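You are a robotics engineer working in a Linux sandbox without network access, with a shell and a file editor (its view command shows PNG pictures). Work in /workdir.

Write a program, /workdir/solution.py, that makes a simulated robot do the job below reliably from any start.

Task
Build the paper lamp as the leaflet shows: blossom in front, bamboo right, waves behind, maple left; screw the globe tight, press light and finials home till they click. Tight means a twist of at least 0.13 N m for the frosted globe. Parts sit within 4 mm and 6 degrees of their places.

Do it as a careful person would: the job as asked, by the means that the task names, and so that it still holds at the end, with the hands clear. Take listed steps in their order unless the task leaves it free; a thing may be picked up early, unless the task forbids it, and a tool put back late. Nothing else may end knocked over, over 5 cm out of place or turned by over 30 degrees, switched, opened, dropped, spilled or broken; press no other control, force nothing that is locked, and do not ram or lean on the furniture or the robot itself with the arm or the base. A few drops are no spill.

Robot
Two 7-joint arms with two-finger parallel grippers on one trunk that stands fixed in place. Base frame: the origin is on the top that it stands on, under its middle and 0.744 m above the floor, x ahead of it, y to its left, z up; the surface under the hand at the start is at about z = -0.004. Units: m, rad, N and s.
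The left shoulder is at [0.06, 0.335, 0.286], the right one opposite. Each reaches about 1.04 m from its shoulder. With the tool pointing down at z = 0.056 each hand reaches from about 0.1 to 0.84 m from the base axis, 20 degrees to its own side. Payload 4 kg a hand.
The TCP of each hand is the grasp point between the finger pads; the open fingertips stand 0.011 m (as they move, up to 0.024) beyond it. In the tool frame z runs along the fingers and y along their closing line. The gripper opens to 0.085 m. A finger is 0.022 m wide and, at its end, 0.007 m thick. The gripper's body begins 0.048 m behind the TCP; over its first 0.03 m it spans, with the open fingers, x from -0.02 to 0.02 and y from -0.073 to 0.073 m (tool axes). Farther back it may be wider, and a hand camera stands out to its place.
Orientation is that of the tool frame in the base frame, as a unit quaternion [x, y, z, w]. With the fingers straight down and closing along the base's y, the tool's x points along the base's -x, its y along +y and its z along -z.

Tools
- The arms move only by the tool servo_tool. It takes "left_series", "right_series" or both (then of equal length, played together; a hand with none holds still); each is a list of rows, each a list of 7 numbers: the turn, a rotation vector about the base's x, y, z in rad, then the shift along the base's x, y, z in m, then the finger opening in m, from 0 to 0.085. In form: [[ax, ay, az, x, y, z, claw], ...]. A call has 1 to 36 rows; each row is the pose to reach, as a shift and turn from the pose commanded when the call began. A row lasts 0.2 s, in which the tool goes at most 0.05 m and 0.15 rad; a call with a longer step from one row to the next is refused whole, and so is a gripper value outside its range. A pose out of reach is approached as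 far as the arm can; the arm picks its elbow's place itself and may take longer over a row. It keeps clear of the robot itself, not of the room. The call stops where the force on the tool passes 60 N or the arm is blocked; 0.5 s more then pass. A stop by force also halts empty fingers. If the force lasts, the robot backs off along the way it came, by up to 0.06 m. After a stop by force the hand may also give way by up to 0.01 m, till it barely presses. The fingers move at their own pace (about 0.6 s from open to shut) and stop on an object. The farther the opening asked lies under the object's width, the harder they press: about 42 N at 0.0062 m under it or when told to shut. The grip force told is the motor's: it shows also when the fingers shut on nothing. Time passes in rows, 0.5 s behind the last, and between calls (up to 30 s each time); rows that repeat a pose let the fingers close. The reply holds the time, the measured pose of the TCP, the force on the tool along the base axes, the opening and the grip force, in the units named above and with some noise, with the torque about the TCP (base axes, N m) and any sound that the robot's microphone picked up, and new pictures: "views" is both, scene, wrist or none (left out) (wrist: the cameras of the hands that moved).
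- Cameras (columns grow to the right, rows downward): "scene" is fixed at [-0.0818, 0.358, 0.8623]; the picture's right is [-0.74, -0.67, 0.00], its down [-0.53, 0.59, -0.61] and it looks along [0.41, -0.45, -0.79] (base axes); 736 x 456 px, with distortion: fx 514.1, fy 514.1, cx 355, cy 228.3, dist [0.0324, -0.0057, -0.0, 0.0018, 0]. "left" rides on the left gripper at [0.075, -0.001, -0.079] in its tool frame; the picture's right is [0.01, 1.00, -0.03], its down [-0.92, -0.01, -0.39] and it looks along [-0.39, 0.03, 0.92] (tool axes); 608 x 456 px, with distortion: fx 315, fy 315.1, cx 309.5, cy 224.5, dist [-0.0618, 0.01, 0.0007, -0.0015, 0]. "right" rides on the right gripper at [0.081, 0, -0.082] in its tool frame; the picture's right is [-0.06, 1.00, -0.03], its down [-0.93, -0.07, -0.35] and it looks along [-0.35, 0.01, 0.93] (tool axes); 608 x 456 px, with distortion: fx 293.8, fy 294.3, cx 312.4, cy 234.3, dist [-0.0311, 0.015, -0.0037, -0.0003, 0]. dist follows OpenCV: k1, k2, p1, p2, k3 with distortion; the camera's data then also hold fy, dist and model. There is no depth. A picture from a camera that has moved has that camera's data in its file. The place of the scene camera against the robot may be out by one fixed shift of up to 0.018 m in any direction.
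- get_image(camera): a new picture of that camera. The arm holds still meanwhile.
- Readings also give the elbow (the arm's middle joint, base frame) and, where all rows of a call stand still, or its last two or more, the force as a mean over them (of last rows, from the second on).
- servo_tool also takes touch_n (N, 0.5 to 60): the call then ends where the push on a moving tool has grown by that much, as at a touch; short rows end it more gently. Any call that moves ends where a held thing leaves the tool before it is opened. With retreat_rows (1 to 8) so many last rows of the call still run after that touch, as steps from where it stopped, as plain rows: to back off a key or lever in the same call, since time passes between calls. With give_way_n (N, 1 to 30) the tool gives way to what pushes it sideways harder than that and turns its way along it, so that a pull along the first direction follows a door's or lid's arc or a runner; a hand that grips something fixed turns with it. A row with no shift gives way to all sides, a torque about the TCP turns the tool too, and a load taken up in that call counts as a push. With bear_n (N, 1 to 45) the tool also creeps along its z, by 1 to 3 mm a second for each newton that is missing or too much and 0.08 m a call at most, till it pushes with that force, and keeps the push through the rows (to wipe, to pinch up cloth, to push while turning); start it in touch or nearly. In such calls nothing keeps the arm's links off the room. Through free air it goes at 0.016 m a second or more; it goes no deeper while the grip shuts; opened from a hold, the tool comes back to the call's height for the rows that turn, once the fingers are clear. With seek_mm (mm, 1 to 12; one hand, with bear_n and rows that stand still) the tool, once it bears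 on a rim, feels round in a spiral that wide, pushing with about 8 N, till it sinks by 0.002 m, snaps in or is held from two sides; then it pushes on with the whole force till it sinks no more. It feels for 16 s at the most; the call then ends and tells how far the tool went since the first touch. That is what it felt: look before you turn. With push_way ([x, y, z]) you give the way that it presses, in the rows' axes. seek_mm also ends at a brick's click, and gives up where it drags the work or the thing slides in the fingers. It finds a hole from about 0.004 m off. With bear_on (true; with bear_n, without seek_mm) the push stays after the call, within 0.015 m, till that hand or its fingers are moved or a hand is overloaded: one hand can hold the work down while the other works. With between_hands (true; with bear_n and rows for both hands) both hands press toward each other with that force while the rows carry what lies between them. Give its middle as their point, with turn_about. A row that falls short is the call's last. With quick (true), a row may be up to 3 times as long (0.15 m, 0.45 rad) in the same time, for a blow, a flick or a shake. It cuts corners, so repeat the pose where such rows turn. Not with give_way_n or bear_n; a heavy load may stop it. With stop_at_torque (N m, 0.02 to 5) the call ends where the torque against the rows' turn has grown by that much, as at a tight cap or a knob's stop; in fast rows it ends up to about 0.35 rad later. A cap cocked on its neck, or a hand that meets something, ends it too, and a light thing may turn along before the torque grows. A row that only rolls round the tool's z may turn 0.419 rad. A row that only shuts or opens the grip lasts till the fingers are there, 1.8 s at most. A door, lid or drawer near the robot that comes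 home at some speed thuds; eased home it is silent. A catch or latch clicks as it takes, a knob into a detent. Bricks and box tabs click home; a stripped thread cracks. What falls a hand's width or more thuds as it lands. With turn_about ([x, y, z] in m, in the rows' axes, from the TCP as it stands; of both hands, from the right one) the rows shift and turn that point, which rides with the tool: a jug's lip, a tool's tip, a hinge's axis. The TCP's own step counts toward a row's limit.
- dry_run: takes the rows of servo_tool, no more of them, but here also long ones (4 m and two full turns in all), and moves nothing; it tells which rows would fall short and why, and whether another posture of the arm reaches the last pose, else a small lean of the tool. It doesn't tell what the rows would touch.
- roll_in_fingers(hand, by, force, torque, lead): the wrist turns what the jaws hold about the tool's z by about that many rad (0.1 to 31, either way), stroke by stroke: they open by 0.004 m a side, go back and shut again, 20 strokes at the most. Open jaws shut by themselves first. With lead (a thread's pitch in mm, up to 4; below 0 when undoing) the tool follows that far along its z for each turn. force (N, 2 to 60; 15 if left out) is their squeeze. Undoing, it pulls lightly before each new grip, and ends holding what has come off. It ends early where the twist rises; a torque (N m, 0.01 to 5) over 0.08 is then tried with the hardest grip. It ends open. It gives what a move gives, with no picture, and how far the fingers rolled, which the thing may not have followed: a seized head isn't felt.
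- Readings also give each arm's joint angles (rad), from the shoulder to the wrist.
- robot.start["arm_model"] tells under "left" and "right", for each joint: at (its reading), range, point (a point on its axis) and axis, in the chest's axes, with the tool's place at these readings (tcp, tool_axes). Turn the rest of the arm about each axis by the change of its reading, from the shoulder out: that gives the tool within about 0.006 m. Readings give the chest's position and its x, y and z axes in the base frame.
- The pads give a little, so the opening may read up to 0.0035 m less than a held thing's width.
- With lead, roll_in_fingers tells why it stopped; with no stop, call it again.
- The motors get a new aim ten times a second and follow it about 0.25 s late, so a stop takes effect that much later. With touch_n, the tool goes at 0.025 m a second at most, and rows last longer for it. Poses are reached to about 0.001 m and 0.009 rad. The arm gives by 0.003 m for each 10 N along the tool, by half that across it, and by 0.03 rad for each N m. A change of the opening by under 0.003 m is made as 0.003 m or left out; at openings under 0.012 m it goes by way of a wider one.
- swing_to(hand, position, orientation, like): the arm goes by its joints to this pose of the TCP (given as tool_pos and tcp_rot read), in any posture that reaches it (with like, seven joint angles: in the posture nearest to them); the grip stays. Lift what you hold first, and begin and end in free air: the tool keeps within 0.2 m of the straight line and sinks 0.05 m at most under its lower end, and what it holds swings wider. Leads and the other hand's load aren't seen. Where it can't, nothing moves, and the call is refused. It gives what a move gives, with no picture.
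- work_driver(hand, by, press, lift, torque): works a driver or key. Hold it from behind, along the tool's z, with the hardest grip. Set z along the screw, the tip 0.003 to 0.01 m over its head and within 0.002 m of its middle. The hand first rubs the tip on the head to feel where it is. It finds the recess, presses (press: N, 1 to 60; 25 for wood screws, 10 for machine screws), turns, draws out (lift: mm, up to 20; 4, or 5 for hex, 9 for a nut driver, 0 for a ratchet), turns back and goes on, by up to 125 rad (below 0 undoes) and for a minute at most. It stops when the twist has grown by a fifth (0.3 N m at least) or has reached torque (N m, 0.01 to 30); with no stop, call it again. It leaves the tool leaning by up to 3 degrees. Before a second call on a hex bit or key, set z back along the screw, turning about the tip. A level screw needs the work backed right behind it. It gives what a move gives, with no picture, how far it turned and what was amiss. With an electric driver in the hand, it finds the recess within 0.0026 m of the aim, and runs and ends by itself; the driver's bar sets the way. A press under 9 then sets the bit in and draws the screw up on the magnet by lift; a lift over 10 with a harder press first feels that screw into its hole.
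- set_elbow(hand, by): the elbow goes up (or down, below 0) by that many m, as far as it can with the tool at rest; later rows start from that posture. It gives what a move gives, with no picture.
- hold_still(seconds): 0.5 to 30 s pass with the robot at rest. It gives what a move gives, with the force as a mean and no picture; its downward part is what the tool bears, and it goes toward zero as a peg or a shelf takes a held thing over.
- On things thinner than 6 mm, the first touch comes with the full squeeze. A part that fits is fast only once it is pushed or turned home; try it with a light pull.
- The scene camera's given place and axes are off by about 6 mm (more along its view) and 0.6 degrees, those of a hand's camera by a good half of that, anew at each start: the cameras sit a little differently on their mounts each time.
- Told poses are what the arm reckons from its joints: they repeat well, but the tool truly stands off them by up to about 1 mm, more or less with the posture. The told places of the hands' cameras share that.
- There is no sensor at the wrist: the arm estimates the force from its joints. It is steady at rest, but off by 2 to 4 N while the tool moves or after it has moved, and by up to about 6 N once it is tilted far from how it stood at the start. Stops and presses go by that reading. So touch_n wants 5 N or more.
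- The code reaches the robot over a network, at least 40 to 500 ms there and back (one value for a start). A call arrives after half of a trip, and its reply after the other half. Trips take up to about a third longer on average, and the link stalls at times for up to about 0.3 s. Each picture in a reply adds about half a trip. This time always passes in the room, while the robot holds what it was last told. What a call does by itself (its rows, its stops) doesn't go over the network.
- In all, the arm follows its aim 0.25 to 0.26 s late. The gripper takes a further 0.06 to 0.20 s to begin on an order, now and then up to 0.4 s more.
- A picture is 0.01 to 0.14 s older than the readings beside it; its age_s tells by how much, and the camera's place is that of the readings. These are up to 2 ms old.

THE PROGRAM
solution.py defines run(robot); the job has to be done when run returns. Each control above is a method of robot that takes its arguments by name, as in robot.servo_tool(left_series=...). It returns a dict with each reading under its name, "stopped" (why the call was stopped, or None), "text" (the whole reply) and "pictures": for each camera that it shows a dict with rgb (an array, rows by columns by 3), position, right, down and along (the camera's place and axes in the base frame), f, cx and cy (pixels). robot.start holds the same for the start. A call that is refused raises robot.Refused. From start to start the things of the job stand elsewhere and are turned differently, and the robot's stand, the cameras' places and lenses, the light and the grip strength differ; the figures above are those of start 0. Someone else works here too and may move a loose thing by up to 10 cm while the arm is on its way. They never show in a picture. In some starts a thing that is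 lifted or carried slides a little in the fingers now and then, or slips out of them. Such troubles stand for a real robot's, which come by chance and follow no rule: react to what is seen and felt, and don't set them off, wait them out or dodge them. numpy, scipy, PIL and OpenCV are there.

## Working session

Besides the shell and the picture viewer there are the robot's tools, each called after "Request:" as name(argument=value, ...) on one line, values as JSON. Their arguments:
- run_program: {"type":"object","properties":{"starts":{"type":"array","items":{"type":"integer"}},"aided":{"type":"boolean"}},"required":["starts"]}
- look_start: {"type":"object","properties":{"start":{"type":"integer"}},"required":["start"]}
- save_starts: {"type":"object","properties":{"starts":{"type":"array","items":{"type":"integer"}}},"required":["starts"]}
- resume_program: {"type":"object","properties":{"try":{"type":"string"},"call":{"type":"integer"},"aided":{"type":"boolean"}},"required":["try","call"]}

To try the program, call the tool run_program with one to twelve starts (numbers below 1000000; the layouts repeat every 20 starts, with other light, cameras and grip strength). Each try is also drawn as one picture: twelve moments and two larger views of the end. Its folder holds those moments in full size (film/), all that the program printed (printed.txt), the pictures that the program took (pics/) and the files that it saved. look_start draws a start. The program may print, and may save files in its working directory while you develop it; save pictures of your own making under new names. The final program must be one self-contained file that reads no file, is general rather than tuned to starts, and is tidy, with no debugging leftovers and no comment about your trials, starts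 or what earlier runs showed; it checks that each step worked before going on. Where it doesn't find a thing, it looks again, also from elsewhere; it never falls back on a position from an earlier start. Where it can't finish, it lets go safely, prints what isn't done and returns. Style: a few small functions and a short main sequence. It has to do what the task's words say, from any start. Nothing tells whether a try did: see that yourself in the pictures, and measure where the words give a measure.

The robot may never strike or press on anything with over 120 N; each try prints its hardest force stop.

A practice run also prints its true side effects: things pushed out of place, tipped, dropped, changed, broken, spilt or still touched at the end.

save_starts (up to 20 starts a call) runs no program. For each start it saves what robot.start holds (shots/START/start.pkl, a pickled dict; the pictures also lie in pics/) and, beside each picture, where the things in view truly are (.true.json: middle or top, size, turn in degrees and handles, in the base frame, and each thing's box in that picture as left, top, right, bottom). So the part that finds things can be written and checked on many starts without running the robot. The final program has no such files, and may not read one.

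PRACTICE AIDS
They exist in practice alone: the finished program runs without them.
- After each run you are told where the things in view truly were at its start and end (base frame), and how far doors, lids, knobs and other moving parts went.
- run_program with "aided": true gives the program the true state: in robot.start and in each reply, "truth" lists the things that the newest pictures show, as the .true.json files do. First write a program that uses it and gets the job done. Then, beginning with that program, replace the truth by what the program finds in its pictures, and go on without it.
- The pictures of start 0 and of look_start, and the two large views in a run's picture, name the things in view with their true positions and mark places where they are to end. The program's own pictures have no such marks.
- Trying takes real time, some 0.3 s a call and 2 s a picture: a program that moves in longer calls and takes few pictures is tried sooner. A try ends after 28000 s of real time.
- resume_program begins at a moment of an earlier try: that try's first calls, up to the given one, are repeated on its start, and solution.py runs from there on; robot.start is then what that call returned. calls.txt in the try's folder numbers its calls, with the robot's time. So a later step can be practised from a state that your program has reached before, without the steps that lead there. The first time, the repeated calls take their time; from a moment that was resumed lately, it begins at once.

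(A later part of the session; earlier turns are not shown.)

Request:
run_program(starts=[600,603,604,605,610,612,613,616,609,602,619,514], aided=true)

```text
start 600: the program ran to its end; ended at 1288 s after 607 calls; force stops 0; side effects: none; picture: runs/029_start600/film.png
truly, at the start (base frame, m): lamp base middle [0.282, -0.053, 0.011], turned -92.0 degrees; grooved post middle [0.406, 0.183, 0.087], turned 103.0 degrees; grooved post middle [0.418, 0.13, 0.087], turned 103.0 degrees; grooved post middle [0.333, 0.166, 0.087], turned 103.0 degrees; grooved post middle [0.322, 0.102, 0.087], turned 122.0 degrees; lacquered slat middle [0.317, -0.378, 0.018], turned 101.0 degrees; blossom panel middle [0.438, -0.355, 0.052], turned -79.0 degrees; lacquered slat middle [0.294, -0.257, 0.018], turned 101.0 degrees; bamboo panel middle [0.414, -0.234, 0.052], turned 101.0 degrees; lacquered slat middle [0.358, -0.386, 0.018], turned 97.0 degrees; wave panel middle [0.521, -0.339, 0.052], turned -79.0 degrees; lacquered slat middle [0.347, -0.247, 0.018], turned -79.0 degrees; maple panel middle [0.497, -0.218, 0.052], turned 101.0 degrees; top frame middle [0.346, 0.271, 0.025], turned 103.0 degrees; battery light middle [0.265, 0.221, 0.03], turned 90.0 degrees; frosted globe middle [0.252, 0.272, 0.028], turned 165.0 degrees
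truly, at the end (base frame, m): lamp base middle [0.281, -0.053, 0.011], turned -92.0 degrees; grooved post middle [0.23, -0.101, 0.091], turned -2.0 degrees; grooved post middle [0.234, -0.002, 0.091], turned 178.0 degrees; grooved post middle [0.329, -0.105, 0.091], turned 178.0 degrees; grooved post middle [0.333, -0.005, 0.091], turned 88.0 degrees; lacquered slat middle [0.232, -0.051, 0.042], turned 88.0 degrees; blossom panel middle [0.232, -0.051, 0.108], turned -92.0 degrees; lacquered slat middle [0.283, -0.004, 0.042], turned 178.0 degrees; bamboo panel middle [0.28, -0.102, 0.108], turned -2.0 degrees; lacquered slat middle [0.28, -0.103, 0.042], turned 178.0 degrees; wave panel middle [0.331, -0.055, 0.108], turned 88.0 degrees; lacquered slat middle [0.331, -0.055, 0.042], turned 88.0 degrees; maple panel middle [0.284, -0.004, 0.108], turned -2.0 degrees; top frame middle [0.282, -0.053, 0.181], turned 88.0 degrees; frosted globe middle [0.281, -0.053, 0.078], turned -33.0 degrees; brass finial middle [0.234, -0.002, 0.178], turned 58.0 degrees

start 603: the program ran to its end; ended at 1481 s after 700 calls; force stops 0; side effects: none; picture: runs/029_start603/film.png
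truly, at the start (base frame, m): lamp base middle [0.331, -0.07, 0.016], turned -89.0 degrees; grooved post middle [0.512, 0.11, 0.097], turned 87.0 degrees; grooved post middle [0.509, 0.052, 0.097], turned 87.0 degrees; grooved post middle [0.432, 0.114, 0.097], turned 87.0 degrees; grooved post middle [0.43, 0.056, 0.097], turned 87.0 degrees; lacquered slat middle [0.243, -0.379, 0.023], turned 89.0 degrees; blossom panel middle [0.392, -0.379, 0.059], turned -93.0 degrees; lacquered slat middle [0.267, -0.242, 0.023], turned 87.0 degrees; bamboo panel middle [0.399, -0.248, 0.059], turned -93.0 degrees; lacquered slat middle [0.307, -0.389, 0.023], turned 87.0 degrees; wave panel middle [0.482, -0.384, 0.059], turned -93.0 degrees; lacquered slat middle [0.312, -0.246, 0.023], turned 89.0 degrees; maple panel middle [0.488, -0.253, 0.059], turned -93.0 degrees; top frame middle [0.478, 0.223, 0.03], turned 87.0 degrees; battery light middle [0.369, 0.245, 0.025], turned -60.0 degrees; frosted globe middle [0.353, 0.14, 0.024], turned 77.0 degrees
truly, at the end (base frame, m): lamp base middle [0.331, -0.07, 0.016], turned -89.0 degrees; grooved post middle [0.279, -0.124, 0.101], turned 1.0 degrees; grooved post middle [0.277, -0.018, 0.101], turned -179.0 degrees; grooved post middle [0.385, -0.122, 0.101], turned -179.0 degrees; grooved post middle [0.384, -0.016, 0.101], turned -179.0 degrees; lacquered slat middle [0.33, -0.017, 0.048], turned -179.0 degrees; blossom panel middle [0.278, -0.071, 0.119], turned -89.0 degrees; bamboo panel middle [0.332, -0.123, 0.119], turned -179.0 degrees; lacquered slat middle [0.332, -0.123, 0.048], turned 1.0 degrees; wave panel middle [0.384, -0.069, 0.119], turned -89.0 degrees; lacquered slat middle [0.278, -0.071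, 0.048], turned 91.0 degrees; maple panel middle [0.331, -0.017, 0.119], turned -179.0 degrees; top frame middle [0.331, -0.07, 0.198], turned 91.0 degrees; battery light middle [0.331, -0.07, 0.041], turned 109.0 degrees; frosted globe middle [0.331, -0.07, 0.087], turned -142.0 degrees; brass finial middle [0.277, -0.018, 0.194], turned -4.0 degrees

start 604: the program ran to its end; ended at 1453 s after 678 calls; force stops 0; side effects: none; picture: runs/029_start604/film.png
truly, at the start (base frame, m): lamp base middle [0.226, -0.058, 0.012], turned 4.0 degrees; grooved post middle [0.411, 0.139, 0.092], turned 95.0 degrees; grooved post middle [0.415, 0.082, 0.092], turned 95.0 degrees; grooved post middle [0.333, 0.132, 0.092], turned 95.0 degrees; grooved post middle [0.338, 0.075, 0.092], turned 95.0 degrees; lacquered slat middle [0.208, -0.35, 0.019], turned 94.0 degrees; blossom panel middle [0.337, -0.34, 0.055], turned -86.0 degrees; lacquered slat middle [0.198, -0.222, 0.019], turned 94.0 degrees; bamboo panel middle [0.329, -0.212, 0.055], turned 94.0 degrees; lacquered slat middle [0.243, -0.338, 0.019], turned 93.0 degrees; wave panel middle [0.425, -0.333, 0.055], turned -86.0 degrees; lacquered slat middle [0.255, -0.217, 0.019], turned 94.0 degrees; maple panel middle [0.415, -0.205, 0.055], turned -86.0 degrees; top frame middle [0.361, 0.239, 0.026], turned 95.0 degrees; battery light middle [0.261, 0.246, 0.032], turned -72.0 degrees; frosted globe middle [0.257, 0.098, 0.02], turned -134.0 degrees
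truly, at the end (base frame, m): lamp base middle [0.226, -0.058, 0.012], turned 4.0 degrees; grooved post middle [0.177, -0.113, 0.096], turned 4.0 degrees; grooved post middle [0.171, -0.009, 0.096], turned 4.0 degrees; grooved post middle [0.281, -0.106, 0.096], turned -176.0 degrees; grooved post middle [0.275, -0.003, 0.096], turned 94.0 degrees; lacquered slat middle [0.223, -0.006, 0.044], turned -176.0 degrees; blossom panel middle [0.175, -0.061, 0.113], turned -86.0 degrees; bamboo panel middle [0.229, -0.11, 0.113], turned 4.0 degrees; lacquered slat middle [0.174, -0.061, 0.044], turned -86.0 degrees; wave panel middle [0.278, -0.055, 0.113], turned -86.0 degrees; lacquered slat middle [0.229, -0.11, 0.044], turned 4.0 degrees; maple panel middle [0.223, -0.006, 0.113], turned -177.0 degrees; top frame middle [0.226, -0.058, 0.19], turned 94.0 degrees; battery light middle [0.226, -0.058, 0.036], turned -80.0 degrees; frosted globe middle [0.226, -0.058, 0.082], turned -145.0 degrees; brass finial middle [0.177, -0.113, 0.186], turned 43.0 degrees

start 605: the program ran to its end; ended at 1503 s after 643 calls; force stops 0; side effects: none; picture: runs/029_start605/film.png
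truly, at the start (base frame, m): lamp base middle [0.344, -0.097, 0.01], turned -88.0 degrees; grooved post middle [0.44, 0.127, 0.087], turned 100.0 degrees; grooved post middle [0.421, 0.071, 0.087], turned 85.0 degrees; grooved post middle [0.367, 0.114, 0.087], turned 100.0 degrees; grooved post middle [0.376, 0.06, 0.087], turned -169.0 degrees; lacquered slat middle [0.335, -0.405, 0.017], turned 105.0 degrees; blossom panel middle [0.455, -0.372, 0.052], turned -75.0 degrees; lacquered slat middle [0.302, -0.286, 0.017], turned 105.0 degrees; bamboo panel middle [0.535, -0.35, 0.052], turned 105.0 degrees; lacquered slat middle [0.369, -0.397, 0.017], turned 98.0 degrees; wave panel middle [0.421, -0.253, 0.052], turned 105.0 degrees; lacquered slat middle [0.333, -0.271, 0.017], turned 100.0 degrees; maple panel middle [0.503, -0.231, 0.052], turned 105.0 degrees; top frame middle [0.385, 0.218, 0.024], turned -170.0 degrees; battery light middle [0.279, 0.218, 0.03], turned -43.0 degrees; frosted globe middle [0.319, 0.077, 0.018], turned 44.0 degrees
truly, at the end (base frame, m): lamp base middle [0.344, -0.097, 0.01], turned -88.0 degrees; grooved post middle [0.296, -0.148, 0.091], turned -89.0 degrees; grooved post middle [0.293, -0.049, 0.091], turned -89.0 degrees; grooved post middle [0.396, -0.145, 0.091], turned -178.0 degrees; grooved post middle [0.393, -0.046, 0.091], turned 2.0 degrees; lacquered slat middle [0.295, -0.098, 0.041], turned -88.0 degrees; blossom panel middle [0.295, -0.098, 0.108], turned -89.0 degrees; lacquered slat middle [0.343, -0.047, 0.041], turned 2.0 degrees; bamboo panel middle [0.346, -0.147, 0.108], turned 1.0 degrees; lacquered slat middle [0.346, -0.146, 0.041], turned 2.0 degrees; wave panel middle [0.394, -0.095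, 0.108], turned 91.0 degrees; maple panel middle [0.343, -0.047, 0.108], turned 1.0 degrees; top frame middle [0.344, -0.097, 0.182], turned -88.0 degrees; battery light middle [0.344, -0.097, 0.034], turned -71.0 degrees; frosted globe middle [0.345, -0.097, 0.077], turned 93.0 degrees; brass finial middle [0.293, -0.049, 0.178], turned -34.0 degrees

start 610: the program ran to its end; ended at 1463 s after 644 calls; force stops 0; side effects: none; picture: runs/029_start610/film.png
truly, at the start (base frame, m): lamp base middle [0.295, -0.068, 0.015], turned -73.0 degrees; grooved post middle [0.412, 0.155, 0.098], turned 105.0 degrees; grooved post middle [0.428, 0.097, 0.098], turned 105.0 degrees; grooved post middle [0.334, 0.134, 0.098], turned 105.0 degrees; grooved post middle [0.349, 0.076, 0.098], turned 105.0 degrees; lacquered slat middle [0.325, -0.386, 0.023], turned 107.0 degrees; blossom panel middle [0.454, -0.347, 0.06], turned -73.0 degrees; lacquered slat middle [0.286, -0.258, 0.023], turned 107.0 degrees; bamboo panel middle [0.414, -0.219, 0.06], turned 107.0 degrees; lacquered slat middle [0.381, -0.369, 0.023], turned -73.0 degrees; wave panel middle [0.542, -0.32, 0.06], turned -73.0 degrees; lacquered slat middle [0.343, -0.241, 0.023], turned 107.0 degrees; maple panel middle [0.503, -0.192, 0.06], turned -73.0 degrees; top frame middle [0.344, 0.248, 0.03], turned 105.0 degrees; battery light middle [0.216, 0.244, 0.025], turned 137.0 degrees; frosted globe middle [0.26, 0.171, 0.034], turned -77.0 degrees
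truly, at the end (base frame, m): lamp base middle [0.295, -0.068, 0.015], turned -73.0 degrees; grooved post middle [0.26, -0.136, 0.103], turned -163.0 degrees; grooved post middle [0.228, -0.033, 0.103], turned -163.0 degrees; grooved post middle [0.363, -0.104, 0.103], turned -163.0 degrees; grooved post middle [0.331, -0.001, 0.103], turned 17.0 degrees; lacquered slat middle [0.244, -0.085, 0.049], turned 107.0 degrees; blossom panel middle [0.244, -0.085, 0.121], turned -73.0 degrees; lacquered slat middle [0.312, -0.12, 0.049], turned 17.0 degrees; bamboo panel middle [0.311, -0.12, 0.121], turned 17.0 degrees; wave panel middle [0.347, -0.052, 0.121], turned -73.0 degrees; lacquered slat middle [0.279, -0.017, 0.049], turned 17.0 degrees; maple panel middle [0.279, -0.017, 0.121], turned 17.0 degrees; top frame middle [0.295, -0.068, 0.201], turned 108.0 degrees; battery light middle [0.295, -0.068, 0.041], turned 17.0 degrees; frosted globe middle [0.295, -0.068, 0.088], turned -42.0 degrees; brass finial middle [0.331, -0.001, 0.197], turned 17.0 degrees

start 612: the program ran to its end; ended at 1304 s after 609 calls; force stops 0; side effects: none; picture: runs/029_start612/film.png
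truly, at the start (base frame, m): lamp base middle [0.294, -0.076, 0.007], turned -74.0 degrees; grooved post middle [0.42, 0.142, 0.085], turned 104.0 degrees; grooved post middle [0.433, 0.088, 0.085], turned 104.0 degrees; grooved post middle [0.346, 0.124, 0.085], turned 104.0 degrees; grooved post middle [0.359, 0.07, 0.085], turned 104.0 degrees; lacquered slat middle [0.326, -0.403, 0.014], turned 109.0 degrees; blossom panel middle [0.445, -0.361, 0.049], turned -71.0 degrees; lacquered slat middle [0.284, -0.285, 0.014], turned 109.0 degrees; bamboo panel middle [0.403, -0.243, 0.049], turned -71.0 degrees; lacquered slat middle [0.378, -0.385, 0.014], turned 109.0 degrees; wave panel middle [0.526, -0.333, 0.049], turned -71.0 degrees; lacquered slat middle [0.337, -0.267, 0.014], turned 109.0 degrees; maple panel middle [0.483, -0.215, 0.049], turned 109.0 degrees; top frame middle [0.358, 0.231, 0.021], turned 104.0 degrees; battery light middle [0.25, 0.242, 0.027], turned -47.0 degrees; frosted globe middle [0.272, 0.181, 0.024], turned 114.0 degrees
truly, at the end (base frame, m): lamp base middle [0.294, -0.075, 0.007], turned -74.0 degrees; grooved post middle [0.26, -0.138, 0.089], turned 16.0 degrees; grooved post middle [0.232, -0.041, 0.089], turned -164.0 degrees; grooved post middle [0.357, -0.11, 0.089], turned 16.0 degrees; grooved post middle [0.329, -0.013, 0.089], turned -74.0 degrees; lacquered slat middle [0.246, -0.089, 0.038], turned 106.0 degrees; blossom panel middle [0.246, -0.089, 0.105], turned -74.0 degrees; lacquered slat middle [0.308, -0.124, 0.038], turned 16.0 degrees; bamboo panel middle [0.309, -0.123, 0.105], turned -164.0 degrees; lacquered slat middle [0.28, -0.027, 0.038], turned -164.0 degrees; wave panel middle [0.343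, -0.061, 0.105], turned -74.0 degrees; maple panel middle [0.281, -0.027, 0.105], turned 16.0 degrees; top frame middle [0.294, -0.076, 0.18], turned 106.0 degrees; battery light middle [0.294, -0.075, 0.031], turned 83.0 degrees; frosted globe middle [0.295, -0.075, 0.075], turned 145.0 degrees; brass finial middle [0.329, -0.013, 0.177], turned 62.0 degrees

start 613: the program ran to its end; ended at 1620 s after 682 calls; force stops 0; side effects: none; picture: runs/029_start613/film.png
truly, at the start (base frame, m): lamp base middle [0.264, 0.144, 0.013], turned -99.0 degrees; grooved post middle [0.494, 0.273, 0.093], turned 74.0 degrees; grooved post middle [0.478, 0.217, 0.093], turned 74.0 degrees; grooved post middle [0.418, 0.294, 0.093], turned 74.0 degrees; grooved post middle [0.403, 0.239, 0.093], turned 74.0 degrees; lacquered slat middle [0.2, -0.177, 0.02], turned 84.0 degrees; blossom panel middle [0.42, -0.199, 0.056], turned 84.0 degrees; lacquered slat middle [0.225, -0.047, 0.02], turned 86.0 degrees; bamboo panel middle [0.343, -0.061, 0.056], turned -96.0 degrees; lacquered slat middle [0.234, -0.179, 0.02], turned 78.0 degrees; wave panel middle [0.331, -0.19, 0.056], turned 84.0 degrees; lacquered slat middle [0.248, -0.062, 0.02], turned 91.0 degrees; maple panel middle [0.432, -0.07, 0.056], turned -96.0 degrees; top frame middle [0.476, 0.379, 0.027], turned 74.0 degrees; battery light middle [0.383, 0.44, 0.022], turned 20.0 degrees; frosted globe middle [0.353, 0.339, 0.021], turned -138.0 degrees
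truly, at the end (base frame, m): lamp base middle [0.264, 0.144, 0.013], turned -99.0 degrees; grooved post middle [0.221, 0.204, 0.098], turned 171.0 degrees; grooved post middle [0.204, 0.101, 0.098], turned -9.0 degrees; grooved post middle [0.324, 0.187, 0.098], turned 81.0 degrees; grooved post middle [0.307, 0.084, 0.098], turned 171.0 degrees; lacquered slat middle [0.256, 0.092, 0.045], turned -9.0 degrees; blossom panel middle [0.213, 0.152, 0.115], turned -99.0 degrees; lacquered slat middle [0.273, 0.196, 0.045], turned -9.0 degrees; bamboo panel middle [0.256, 0.092, 0.115], turned 171.0 degrees; lacquered slat middle [0.213, 0.152, 0.045], turned -99.0 degrees; wave panel middle [0.316, 0.135, 0.115], turned 81.0 degrees; maple panel middle [0.273, 0.195, 0.115], turned -9.0 degrees; top frame middle [0.264, 0.144, 0.193], turned 81.0 degrees; battery light middle [0.264, 0.144, 0.037], turned -102.0 degrees; frosted globe middle [0.264, 0.144, 0.083], turned -111.0 degrees; brass finial middle [0.324, 0.187, 0.189], turned 119.0 degrees

start 616: the program ran to its end; ended at 1265 s after 619 calls; force stops 0; side effects: none; picture: runs/029_start616/film.png
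truly, at the start (base frame, m): lamp base middle [0.28, -0.068, 0.013], turned -83.0 degrees; grooved post middle [0.472, 0.144, 0.094], turned 96.0 degrees; grooved post middle [0.478, 0.087, 0.094], turned 96.0 degrees; grooved post middle [0.393, 0.136, 0.094], turned 96.0 degrees; grooved post middle [0.399, 0.078, 0.094], turned 96.0 degrees; lacquered slat middle [0.31, -0.382, 0.02], turned 98.0 degrees; blossom panel middle [0.424, -0.234, 0.057], turned 98.0 degrees; lacquered slat middle [0.274, -0.255, 0.02], turned 96.0 degrees; bamboo panel middle [0.498, -0.22, 0.057], turned 95.0 degrees; lacquered slat middle [0.367, -0.374, 0.02], turned 98.0 degrees; wave panel middle [0.53, -0.352, 0.057], turned -82.0 degrees; lacquered slat middle [0.331, -0.264, 0.02], turned 88.0 degrees; maple panel middle [0.442, -0.364, 0.057], turned 98.0 degrees; top frame middle [0.415, 0.243, 0.027], turned -79.0 degrees; battery light middle [0.249, 0.184, 0.022], turned 86.0 degrees; frosted globe middle [0.321, 0.207, 0.031], turned -1.0 degrees
truly, at the end (base frame, m): lamp base middle [0.28, -0.067, 0.013], turned -83.0 degrees; grooved post middle [0.233, -0.126, 0.098], turned -173.0 degrees; grooved post middle [0.221, -0.021, 0.098], turned 7.0 degrees; grooved post middle [0.339, -0.114, 0.098], turned 7.0 degrees; grooved post middle [0.326, -0.009, 0.098], turned -83.0 degrees; lacquered slat middle [0.287, -0.12, 0.045], turned 7.0 degrees; blossom panel middle [0.227, -0.074, 0.116], turned 96.0 degrees; bamboo panel middle [0.287, -0.12, 0.116], turned 7.0 degrees; lacquered slat middle [0.274, -0.015, 0.045], turned 7.0 degrees; wave panel middle [0.333, -0.061, 0.116], turned -83.0 degrees; lacquered slat middle [0.228, -0.074, 0.045], turned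 97.0 degrees; maple panel middle [0.274, -0.015, 0.116], turned 7.0 degrees; top frame middle [0.28, -0.068, 0.195], turned 97.0 degrees; battery light middle [0.28, -0.067, 0.038], turned 139.0 degrees; frosted globe middle [0.28, -0.067, 0.084], turned 6.0 degrees; brass finial middle [0.233, -0.126, 0.191], turned -64.0 degrees

start 609: the program ran to its end; ended at 1403 s after 716 calls; force stops 0; side effects: none; picture: runs/029_start609/film.png
truly, at the start (base frame, m): lamp base middle [0.256, -0.104, 0.005], turned -89.0 degrees; grooved post middle [0.447, 0.053, 0.077], turned 78.0 degrees; grooved post middle [0.437, 0.003, 0.077], turned 78.0 degrees; grooved post middle [0.378, 0.068, 0.077], turned 78.0 degrees; grooved post middle [0.368, 0.017, 0.077], turned 78.0 degrees; lacquered slat middle [0.176, -0.39, 0.011], turned 83.0 degrees; blossom panel middle [0.28, -0.406, 0.044], turned -98.0 degrees; lacquered slat middle [0.18, -0.274, 0.011], turned 82.0 degrees; bamboo panel middle [0.297, -0.29, 0.044], turned -98.0 degrees; lacquered slat middle [0.226, -0.402, 0.011], turned 83.0 degrees; wave panel middle [0.358, -0.417, 0.044], turned 82.0 degrees; lacquered slat middle [0.232, -0.281, 0.011], turned 82.0 degrees; maple panel middle [0.375, -0.301, 0.044], turned 82.0 degrees; top frame middle [0.423, 0.148, 0.018], turned 74.0 degrees; battery light middle [0.334, 0.171, 0.023], turned -126.0 degrees; frosted globe middle [0.289, 0.151, 0.012], turned 113.0 degrees
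truly, at the end (base frame, m): lamp base middle [0.255, -0.103, 0.005], turned -89.0 degrees; grooved post middle [0.208, -0.151, 0.081], turned -179.0 degrees; grooved post middle [0.207, -0.057, 0.081], turned -89.0 degrees; grooved post middle [0.302, -0.055, 0.081], turned -179.0 degrees; blossom panel middle [0.208, -0.104, 0.096], turned -89.0 degrees; lacquered slat middle [0.208, -0.104, 0.034], turned -89.0 degrees; bamboo panel middle [0.255, -0.15, 0.096], turned -179.0 degrees; lacquered slat middle [0.254, -0.056, 0.034], turned -179.0 degrees; wave panel middle [0.302, -0.103, 0.096], turned 91.0 degrees; lacquered slat middle [0.256, -0.15, 0.034], turned 1.0 degrees; maple panel middle [0.255, -0.056, 0.096], turned 0.0 degrees; top frame middle [0.255, -0.103, 0.166], turned 91.0 degrees; battery light middle [0.255, -0.103, 0.027], turned 25.0 degrees; frosted globe middle [0.255, -0.103, 0.068], turned 29.0 degrees; brass finial middle [0.207, -0.056, 0.163], turned 149.0 degrees; brass finial middle [0.208, -0.151, 0.163], turned 8.0 degrees

start 602: the program ran to its end; ended at 1644 s after 751 calls; force stops 0; side effects: none; picture: runs/029_start602/film.png
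truly, at the start (base frame, m): lamp base middle [0.259, -0.101, 0.009], turned -83.0 degrees; grooved post middle [0.408, 0.069, 0.083], turned 89.0 degrees; grooved post middle [0.407, 0.017, 0.083], turned 89.0 degrees; grooved post middle [0.337, 0.071, 0.083], turned 88.0 degrees; grooved post middle [0.335, 0.019, 0.083], turned 89.0 degrees; lacquered slat middle [0.277, -0.381, 0.016], turned 96.0 degrees; blossom panel middle [0.379, -0.376, 0.049], turned -82.0 degrees; lacquered slat middle [0.228, -0.268, 0.016], turned 97.0 degrees; bamboo panel middle [0.363, -0.259, 0.049], turned -82.0 degrees; lacquered slat middle [0.313, -0.385, 0.016], turned 98.0 degrees; wave panel middle [0.46, -0.365, 0.049], turned -82.0 degrees; lacquered slat middle [0.269, -0.273, 0.016], turned 116.0 degrees; maple panel middle [0.442, -0.249, 0.049], turned 98.0 degrees; top frame middle [0.374, 0.165, 0.023], turned -90.0 degrees; battery light middle [0.272, 0.201, 0.018], turned -101.0 degrees; frosted globe middle [0.283, 0.064, 0.017], turned 180.0 degrees
truly, at the end (base frame, m): lamp base middle [0.258, -0.101, 0.009], turned -83.0 degrees; grooved post middle [0.217, -0.154, 0.087], turned -173.0 degrees; grooved post middle [0.205, -0.06, 0.087], turned 7.0 degrees; grooved post middle [0.311, -0.142, 0.087], turned -173.0 degrees; grooved post middle [0.298, -0.047, 0.087], turned -83.0 degrees; lacquered slat middle [0.305, -0.095, 0.039], turned 97.0 degrees; blossom panel middle [0.211, -0.107, 0.102], turned -83.0 degrees; lacquered slat middle [0.211, -0.107, 0.039], turned 97.0 degrees; bamboo panel middle [0.264, -0.148, 0.102], turned -173.0 degrees; lacquered slat middle [0.252, -0.054, 0.039], turned -173.0 degrees; wave panel middle [0.305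, -0.095, 0.102], turned -83.0 degrees; lacquered slat middle [0.264, -0.148, 0.039], turned 7.0 degrees; maple panel middle [0.252, -0.053, 0.102], turned 8.0 degrees; top frame middle [0.257, -0.101, 0.173], turned -83.0 degrees; brass finial middle [0.205, -0.06, 0.17], turned -42.0 degrees; brass finial middle [0.217, -0.154, 0.17], turned 121.0 degrees

start 619: the program ran to its end; ended at 1683 s after 743 calls; force stops 0; side effects: none; picture: runs/029_start619/film.png
truly, at the start (base frame, m): lamp base middle [0.29, -0.029, 0.007], turned -80.0 degrees; grooved post middle [0.432, 0.203, 0.08], turned 105.0 degrees; grooved post middle [0.445, 0.153, 0.08], turned 105.0 degrees; grooved post middle [0.337, 0.187, 0.08], turned 106.0 degrees; grooved post middle [0.377, 0.135, 0.08], turned 105.0 degrees; lacquered slat middle [0.308, -0.333, 0.014], turned 97.0 degrees; blossom panel middle [0.425, -0.318, 0.047], turned -83.0 degrees; lacquered slat middle [0.274, -0.21, 0.014], turned 90.0 degrees; bamboo panel middle [0.503, -0.308, 0.047], turned 97.0 degrees; lacquered slat middle [0.34, -0.318, 0.014], turned 107.0 degrees; wave panel middle [0.489, -0.192, 0.047], turned -83.0 degrees; lacquered slat middle [0.344, -0.211, 0.014], turned 97.0 degrees; maple panel middle [0.409, -0.202, 0.047], turned -83.0 degrees; top frame middle [0.373, 0.285, 0.021], turned 105.0 degrees; battery light middle [0.277, 0.227, 0.016], turned -23.0 degrees; frosted globe middle [0.285, 0.151, 0.014], turned -40.0 degrees
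truly, at the end (base frame, m): lamp base middle [0.289, -0.027, 0.007], turned -80.0 degrees; grooved post middle [0.251, -0.081, 0.084], turned 10.0 degrees; grooved post middle [0.234, 0.011, 0.084], turned 11.0 degrees; grooved post middle [0.344, -0.065, 0.084], turned 10.0 degrees; grooved post middle [0.327, 0.028, 0.084], turned -80.0 degrees; blossom panel middle [0.242, -0.035, 0.099], turned -80.0 degrees; lacquered slat middle [0.243, -0.035, 0.037], turned 100.0 degrees; bamboo panel middle [0.297, -0.073, 0.099], turned 10.0 degrees; lacquered slat middle [0.336, -0.018, 0.037], turned 100.0 degrees; wave panel middle [0.336, -0.018, 0.099], turned -80.0 degrees; lacquered slat middle [0.298, -0.073, 0.037], turned -170.0 degrees; top frame middle [0.289, -0.027, 0.17], turned 100.0 degrees; battery light middle [0.289, -0.027, 0.03], turned -110.0 degrees; frosted globe middle [0.289, -0.027, 0.071], turned -22.0 degrees; brass finial middle [0.234, 0.011, 0.166], turned 73.0 degrees; brass finial middle [0.251, -0.081, 0.166], turned 63.0 degrees

start 514: the program ran to its end; ended at 1392 s after 671 calls; force stops 0; side effects: none; picture: runs/029_start514/film.png
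truly, at the start (base frame, m): lamp base middle [0.316, 0.035, 0.007], turned -169.0 degrees; grooved post middle [0.418, 0.263, 0.083], turned 103.0 degrees; grooved post middle [0.431, 0.21, 0.083], turned 103.0 degrees; grooved post middle [0.346, 0.246, 0.083], turned 103.0 degrees; grooved post middle [0.333, 0.196, 0.083], turned 107.0 degrees; lacquered slat middle [0.295, -0.264, 0.014], turned 102.0 degrees; blossom panel middle [0.429, -0.24, 0.048], turned -80.0 degrees; lacquered slat middle [0.299, -0.125, 0.014], turned 105.0 degrees; bamboo panel middle [0.408, -0.12, 0.048], turned -80.0 degrees; lacquered slat middle [0.361, -0.252, 0.014], turned 100.0 degrees; wave panel middle [0.489, -0.106, 0.048], turned 100.0 degrees; lacquered slat middle [0.34, -0.132, 0.014], turned 100.0 degrees; maple panel middle [0.51, -0.226, 0.048], turned 100.0 degrees; top frame middle [0.357, 0.344, 0.021], turned 102.0 degrees; frosted globe middle [0.26, 0.267, 0.015], turned 87.0 degrees; brass finial middle [0.279, 0.219, 0.009], turned -16.0 degrees
truly, at the end (base frame, m): lamp base middle [0.316, 0.035, 0.007], turned -170.0 degrees; grooved post middle [0.277, -0.022, 0.087], turned 10.0 degrees; grooved post middle [0.259, 0.075, 0.087], turned -170.0 degrees; grooved post middle [0.373, -0.004, 0.087], turned 11.0 degrees; grooved post middle [0.355, 0.093, 0.087], turned -80.0 degrees; lacquered slat middle [0.325, -0.013, 0.038], turned 10.0 degrees; blossom panel middle [0.268, 0.027, 0.103], turned -80.0 degrees; lacquered slat middle [0.268, 0.027, 0.038], turned 101.0 degrees; bamboo panel middle [0.325, -0.013, 0.103], turned -170.0 degrees; lacquered slat middle [0.307, 0.084, 0.038], turned 10.0 degrees; wave panel middle [0.364, 0.044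, 0.103], turned 100.0 degrees; maple panel middle [0.307, 0.084, 0.103], turned 10.0 degrees; top frame middle [0.316, 0.036, 0.177], turned 100.0 degrees; brass finial middle [0.373, -0.004, 0.173], turned 89.0 degrees; brass finial middle [0.259, 0.075, 0.173], turned -155.0 degrees; brass finial middle [0.355, 0.093, 0.173], turned 179.0 degrees
```

```bash
cd /workdir && cat dev/build.sh && ls dev runs | head -120
```

```text
#!/bin/bash
cd /workdir
if [ "$1" = dbg ]; then (echo 'import os; os.environ["OPENBLAS_NUM_THREADS"]="1"'; cat dev/[a-g]_*.py dev/x_dbg.py $2) > solution.py; else cat dev/[a-g]_*.py | grep -v '#dbg$' > solution.py; fi
python3 -m py_compile solution.py && wc -l solution.py; d=bak/$(date +%d%H%M); mkdir -p $d; cp dev/[a-g]_*.py $d
dev:
a_arm.py
b_vis.py
build.sh
c_parts.py
crop.py
d_arm.py
e1.py
e2.py
e3.py
e4.py
e5.py
e6.py
e7.py
e8.py
e_bench.py
ed.py
f_steps.py
geo.py
geo2.py
h.py
lg
mont.py
moves.py
old_arm_e5.py
old_lib.py
ov
res.sh
side.py
sv.py
t_chain.py
t_conf.py
t_fin.py
t_find.py
t_lamp.py
t_maps.py
t_plan.py
t_refit.py
t_show.py
t_slide.py
t_stat.py
t_surv.py
t_tmp.py
t_white.py
t_yaw.py
t_yaw0.py
tt.py
x_dbg.py
xlib.py

runs:
002_start0
003_start0
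003_start1
003_start2
003_start3
005_start0
006_start0
006_start20
007_start101
007_start102
007_start104
007_start105
007_start106
007_start107
007_start108
007_start109
007_start110
007_start111
007_start113
007_start114
008_start0
009_start0
010_start0
011_start0
012_start0
012_start104
013_start0
014_start0
015_start0
016_start0
017_start0
017_start1
017_start10
017_start104
017_start3
017_start5
017_start6
017_start7
018_start10
018_start104
018_start11
018_start2
018_start3
018_start4
018_start5
018_start7
018_start8
018_start9
019_start4
020_start4
021_start206
021_start208
021_start209
021_start211
021_start212
021_start213
021_start214
021_start215
021_start216
021_start217
021_start218
021_start219
022_start211
022_start300
022_start301
022_start302
022_start303
022_start304
022_start305
```

```bash
cd /workdir/dev && ./ov 029 600
```

```text
514:  #136 !finial was not where it had been;
600:  #33 REFUSED;
602:  #19 REFUSED; #72 !slat was not where it had been;
603:  #85 !slat lies differently; #94 !slat slipped out of fingers;
604:  #17 !light was not where it had been;
605:  #153 !finial was not where it had been;
609:  #25 !right hand NOGO; #39 REFUSED; #89 REFUSED;
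610:  #23 REFUSED;#147 rival 0.120 0.120;#148 rival 0.118 0.118;
612:  #88 ~slat caught on a post;
613:  #29 REFUSED;#48 rival 0.446 0.453; #135 !finial was not where it had been; #143 REFUSED;
616:  #23 REFUSED;
619:  #20 REFUSED; #23 REFUSED; #76 !slat was not where it had been; #89 ~slat caught on a post;
```

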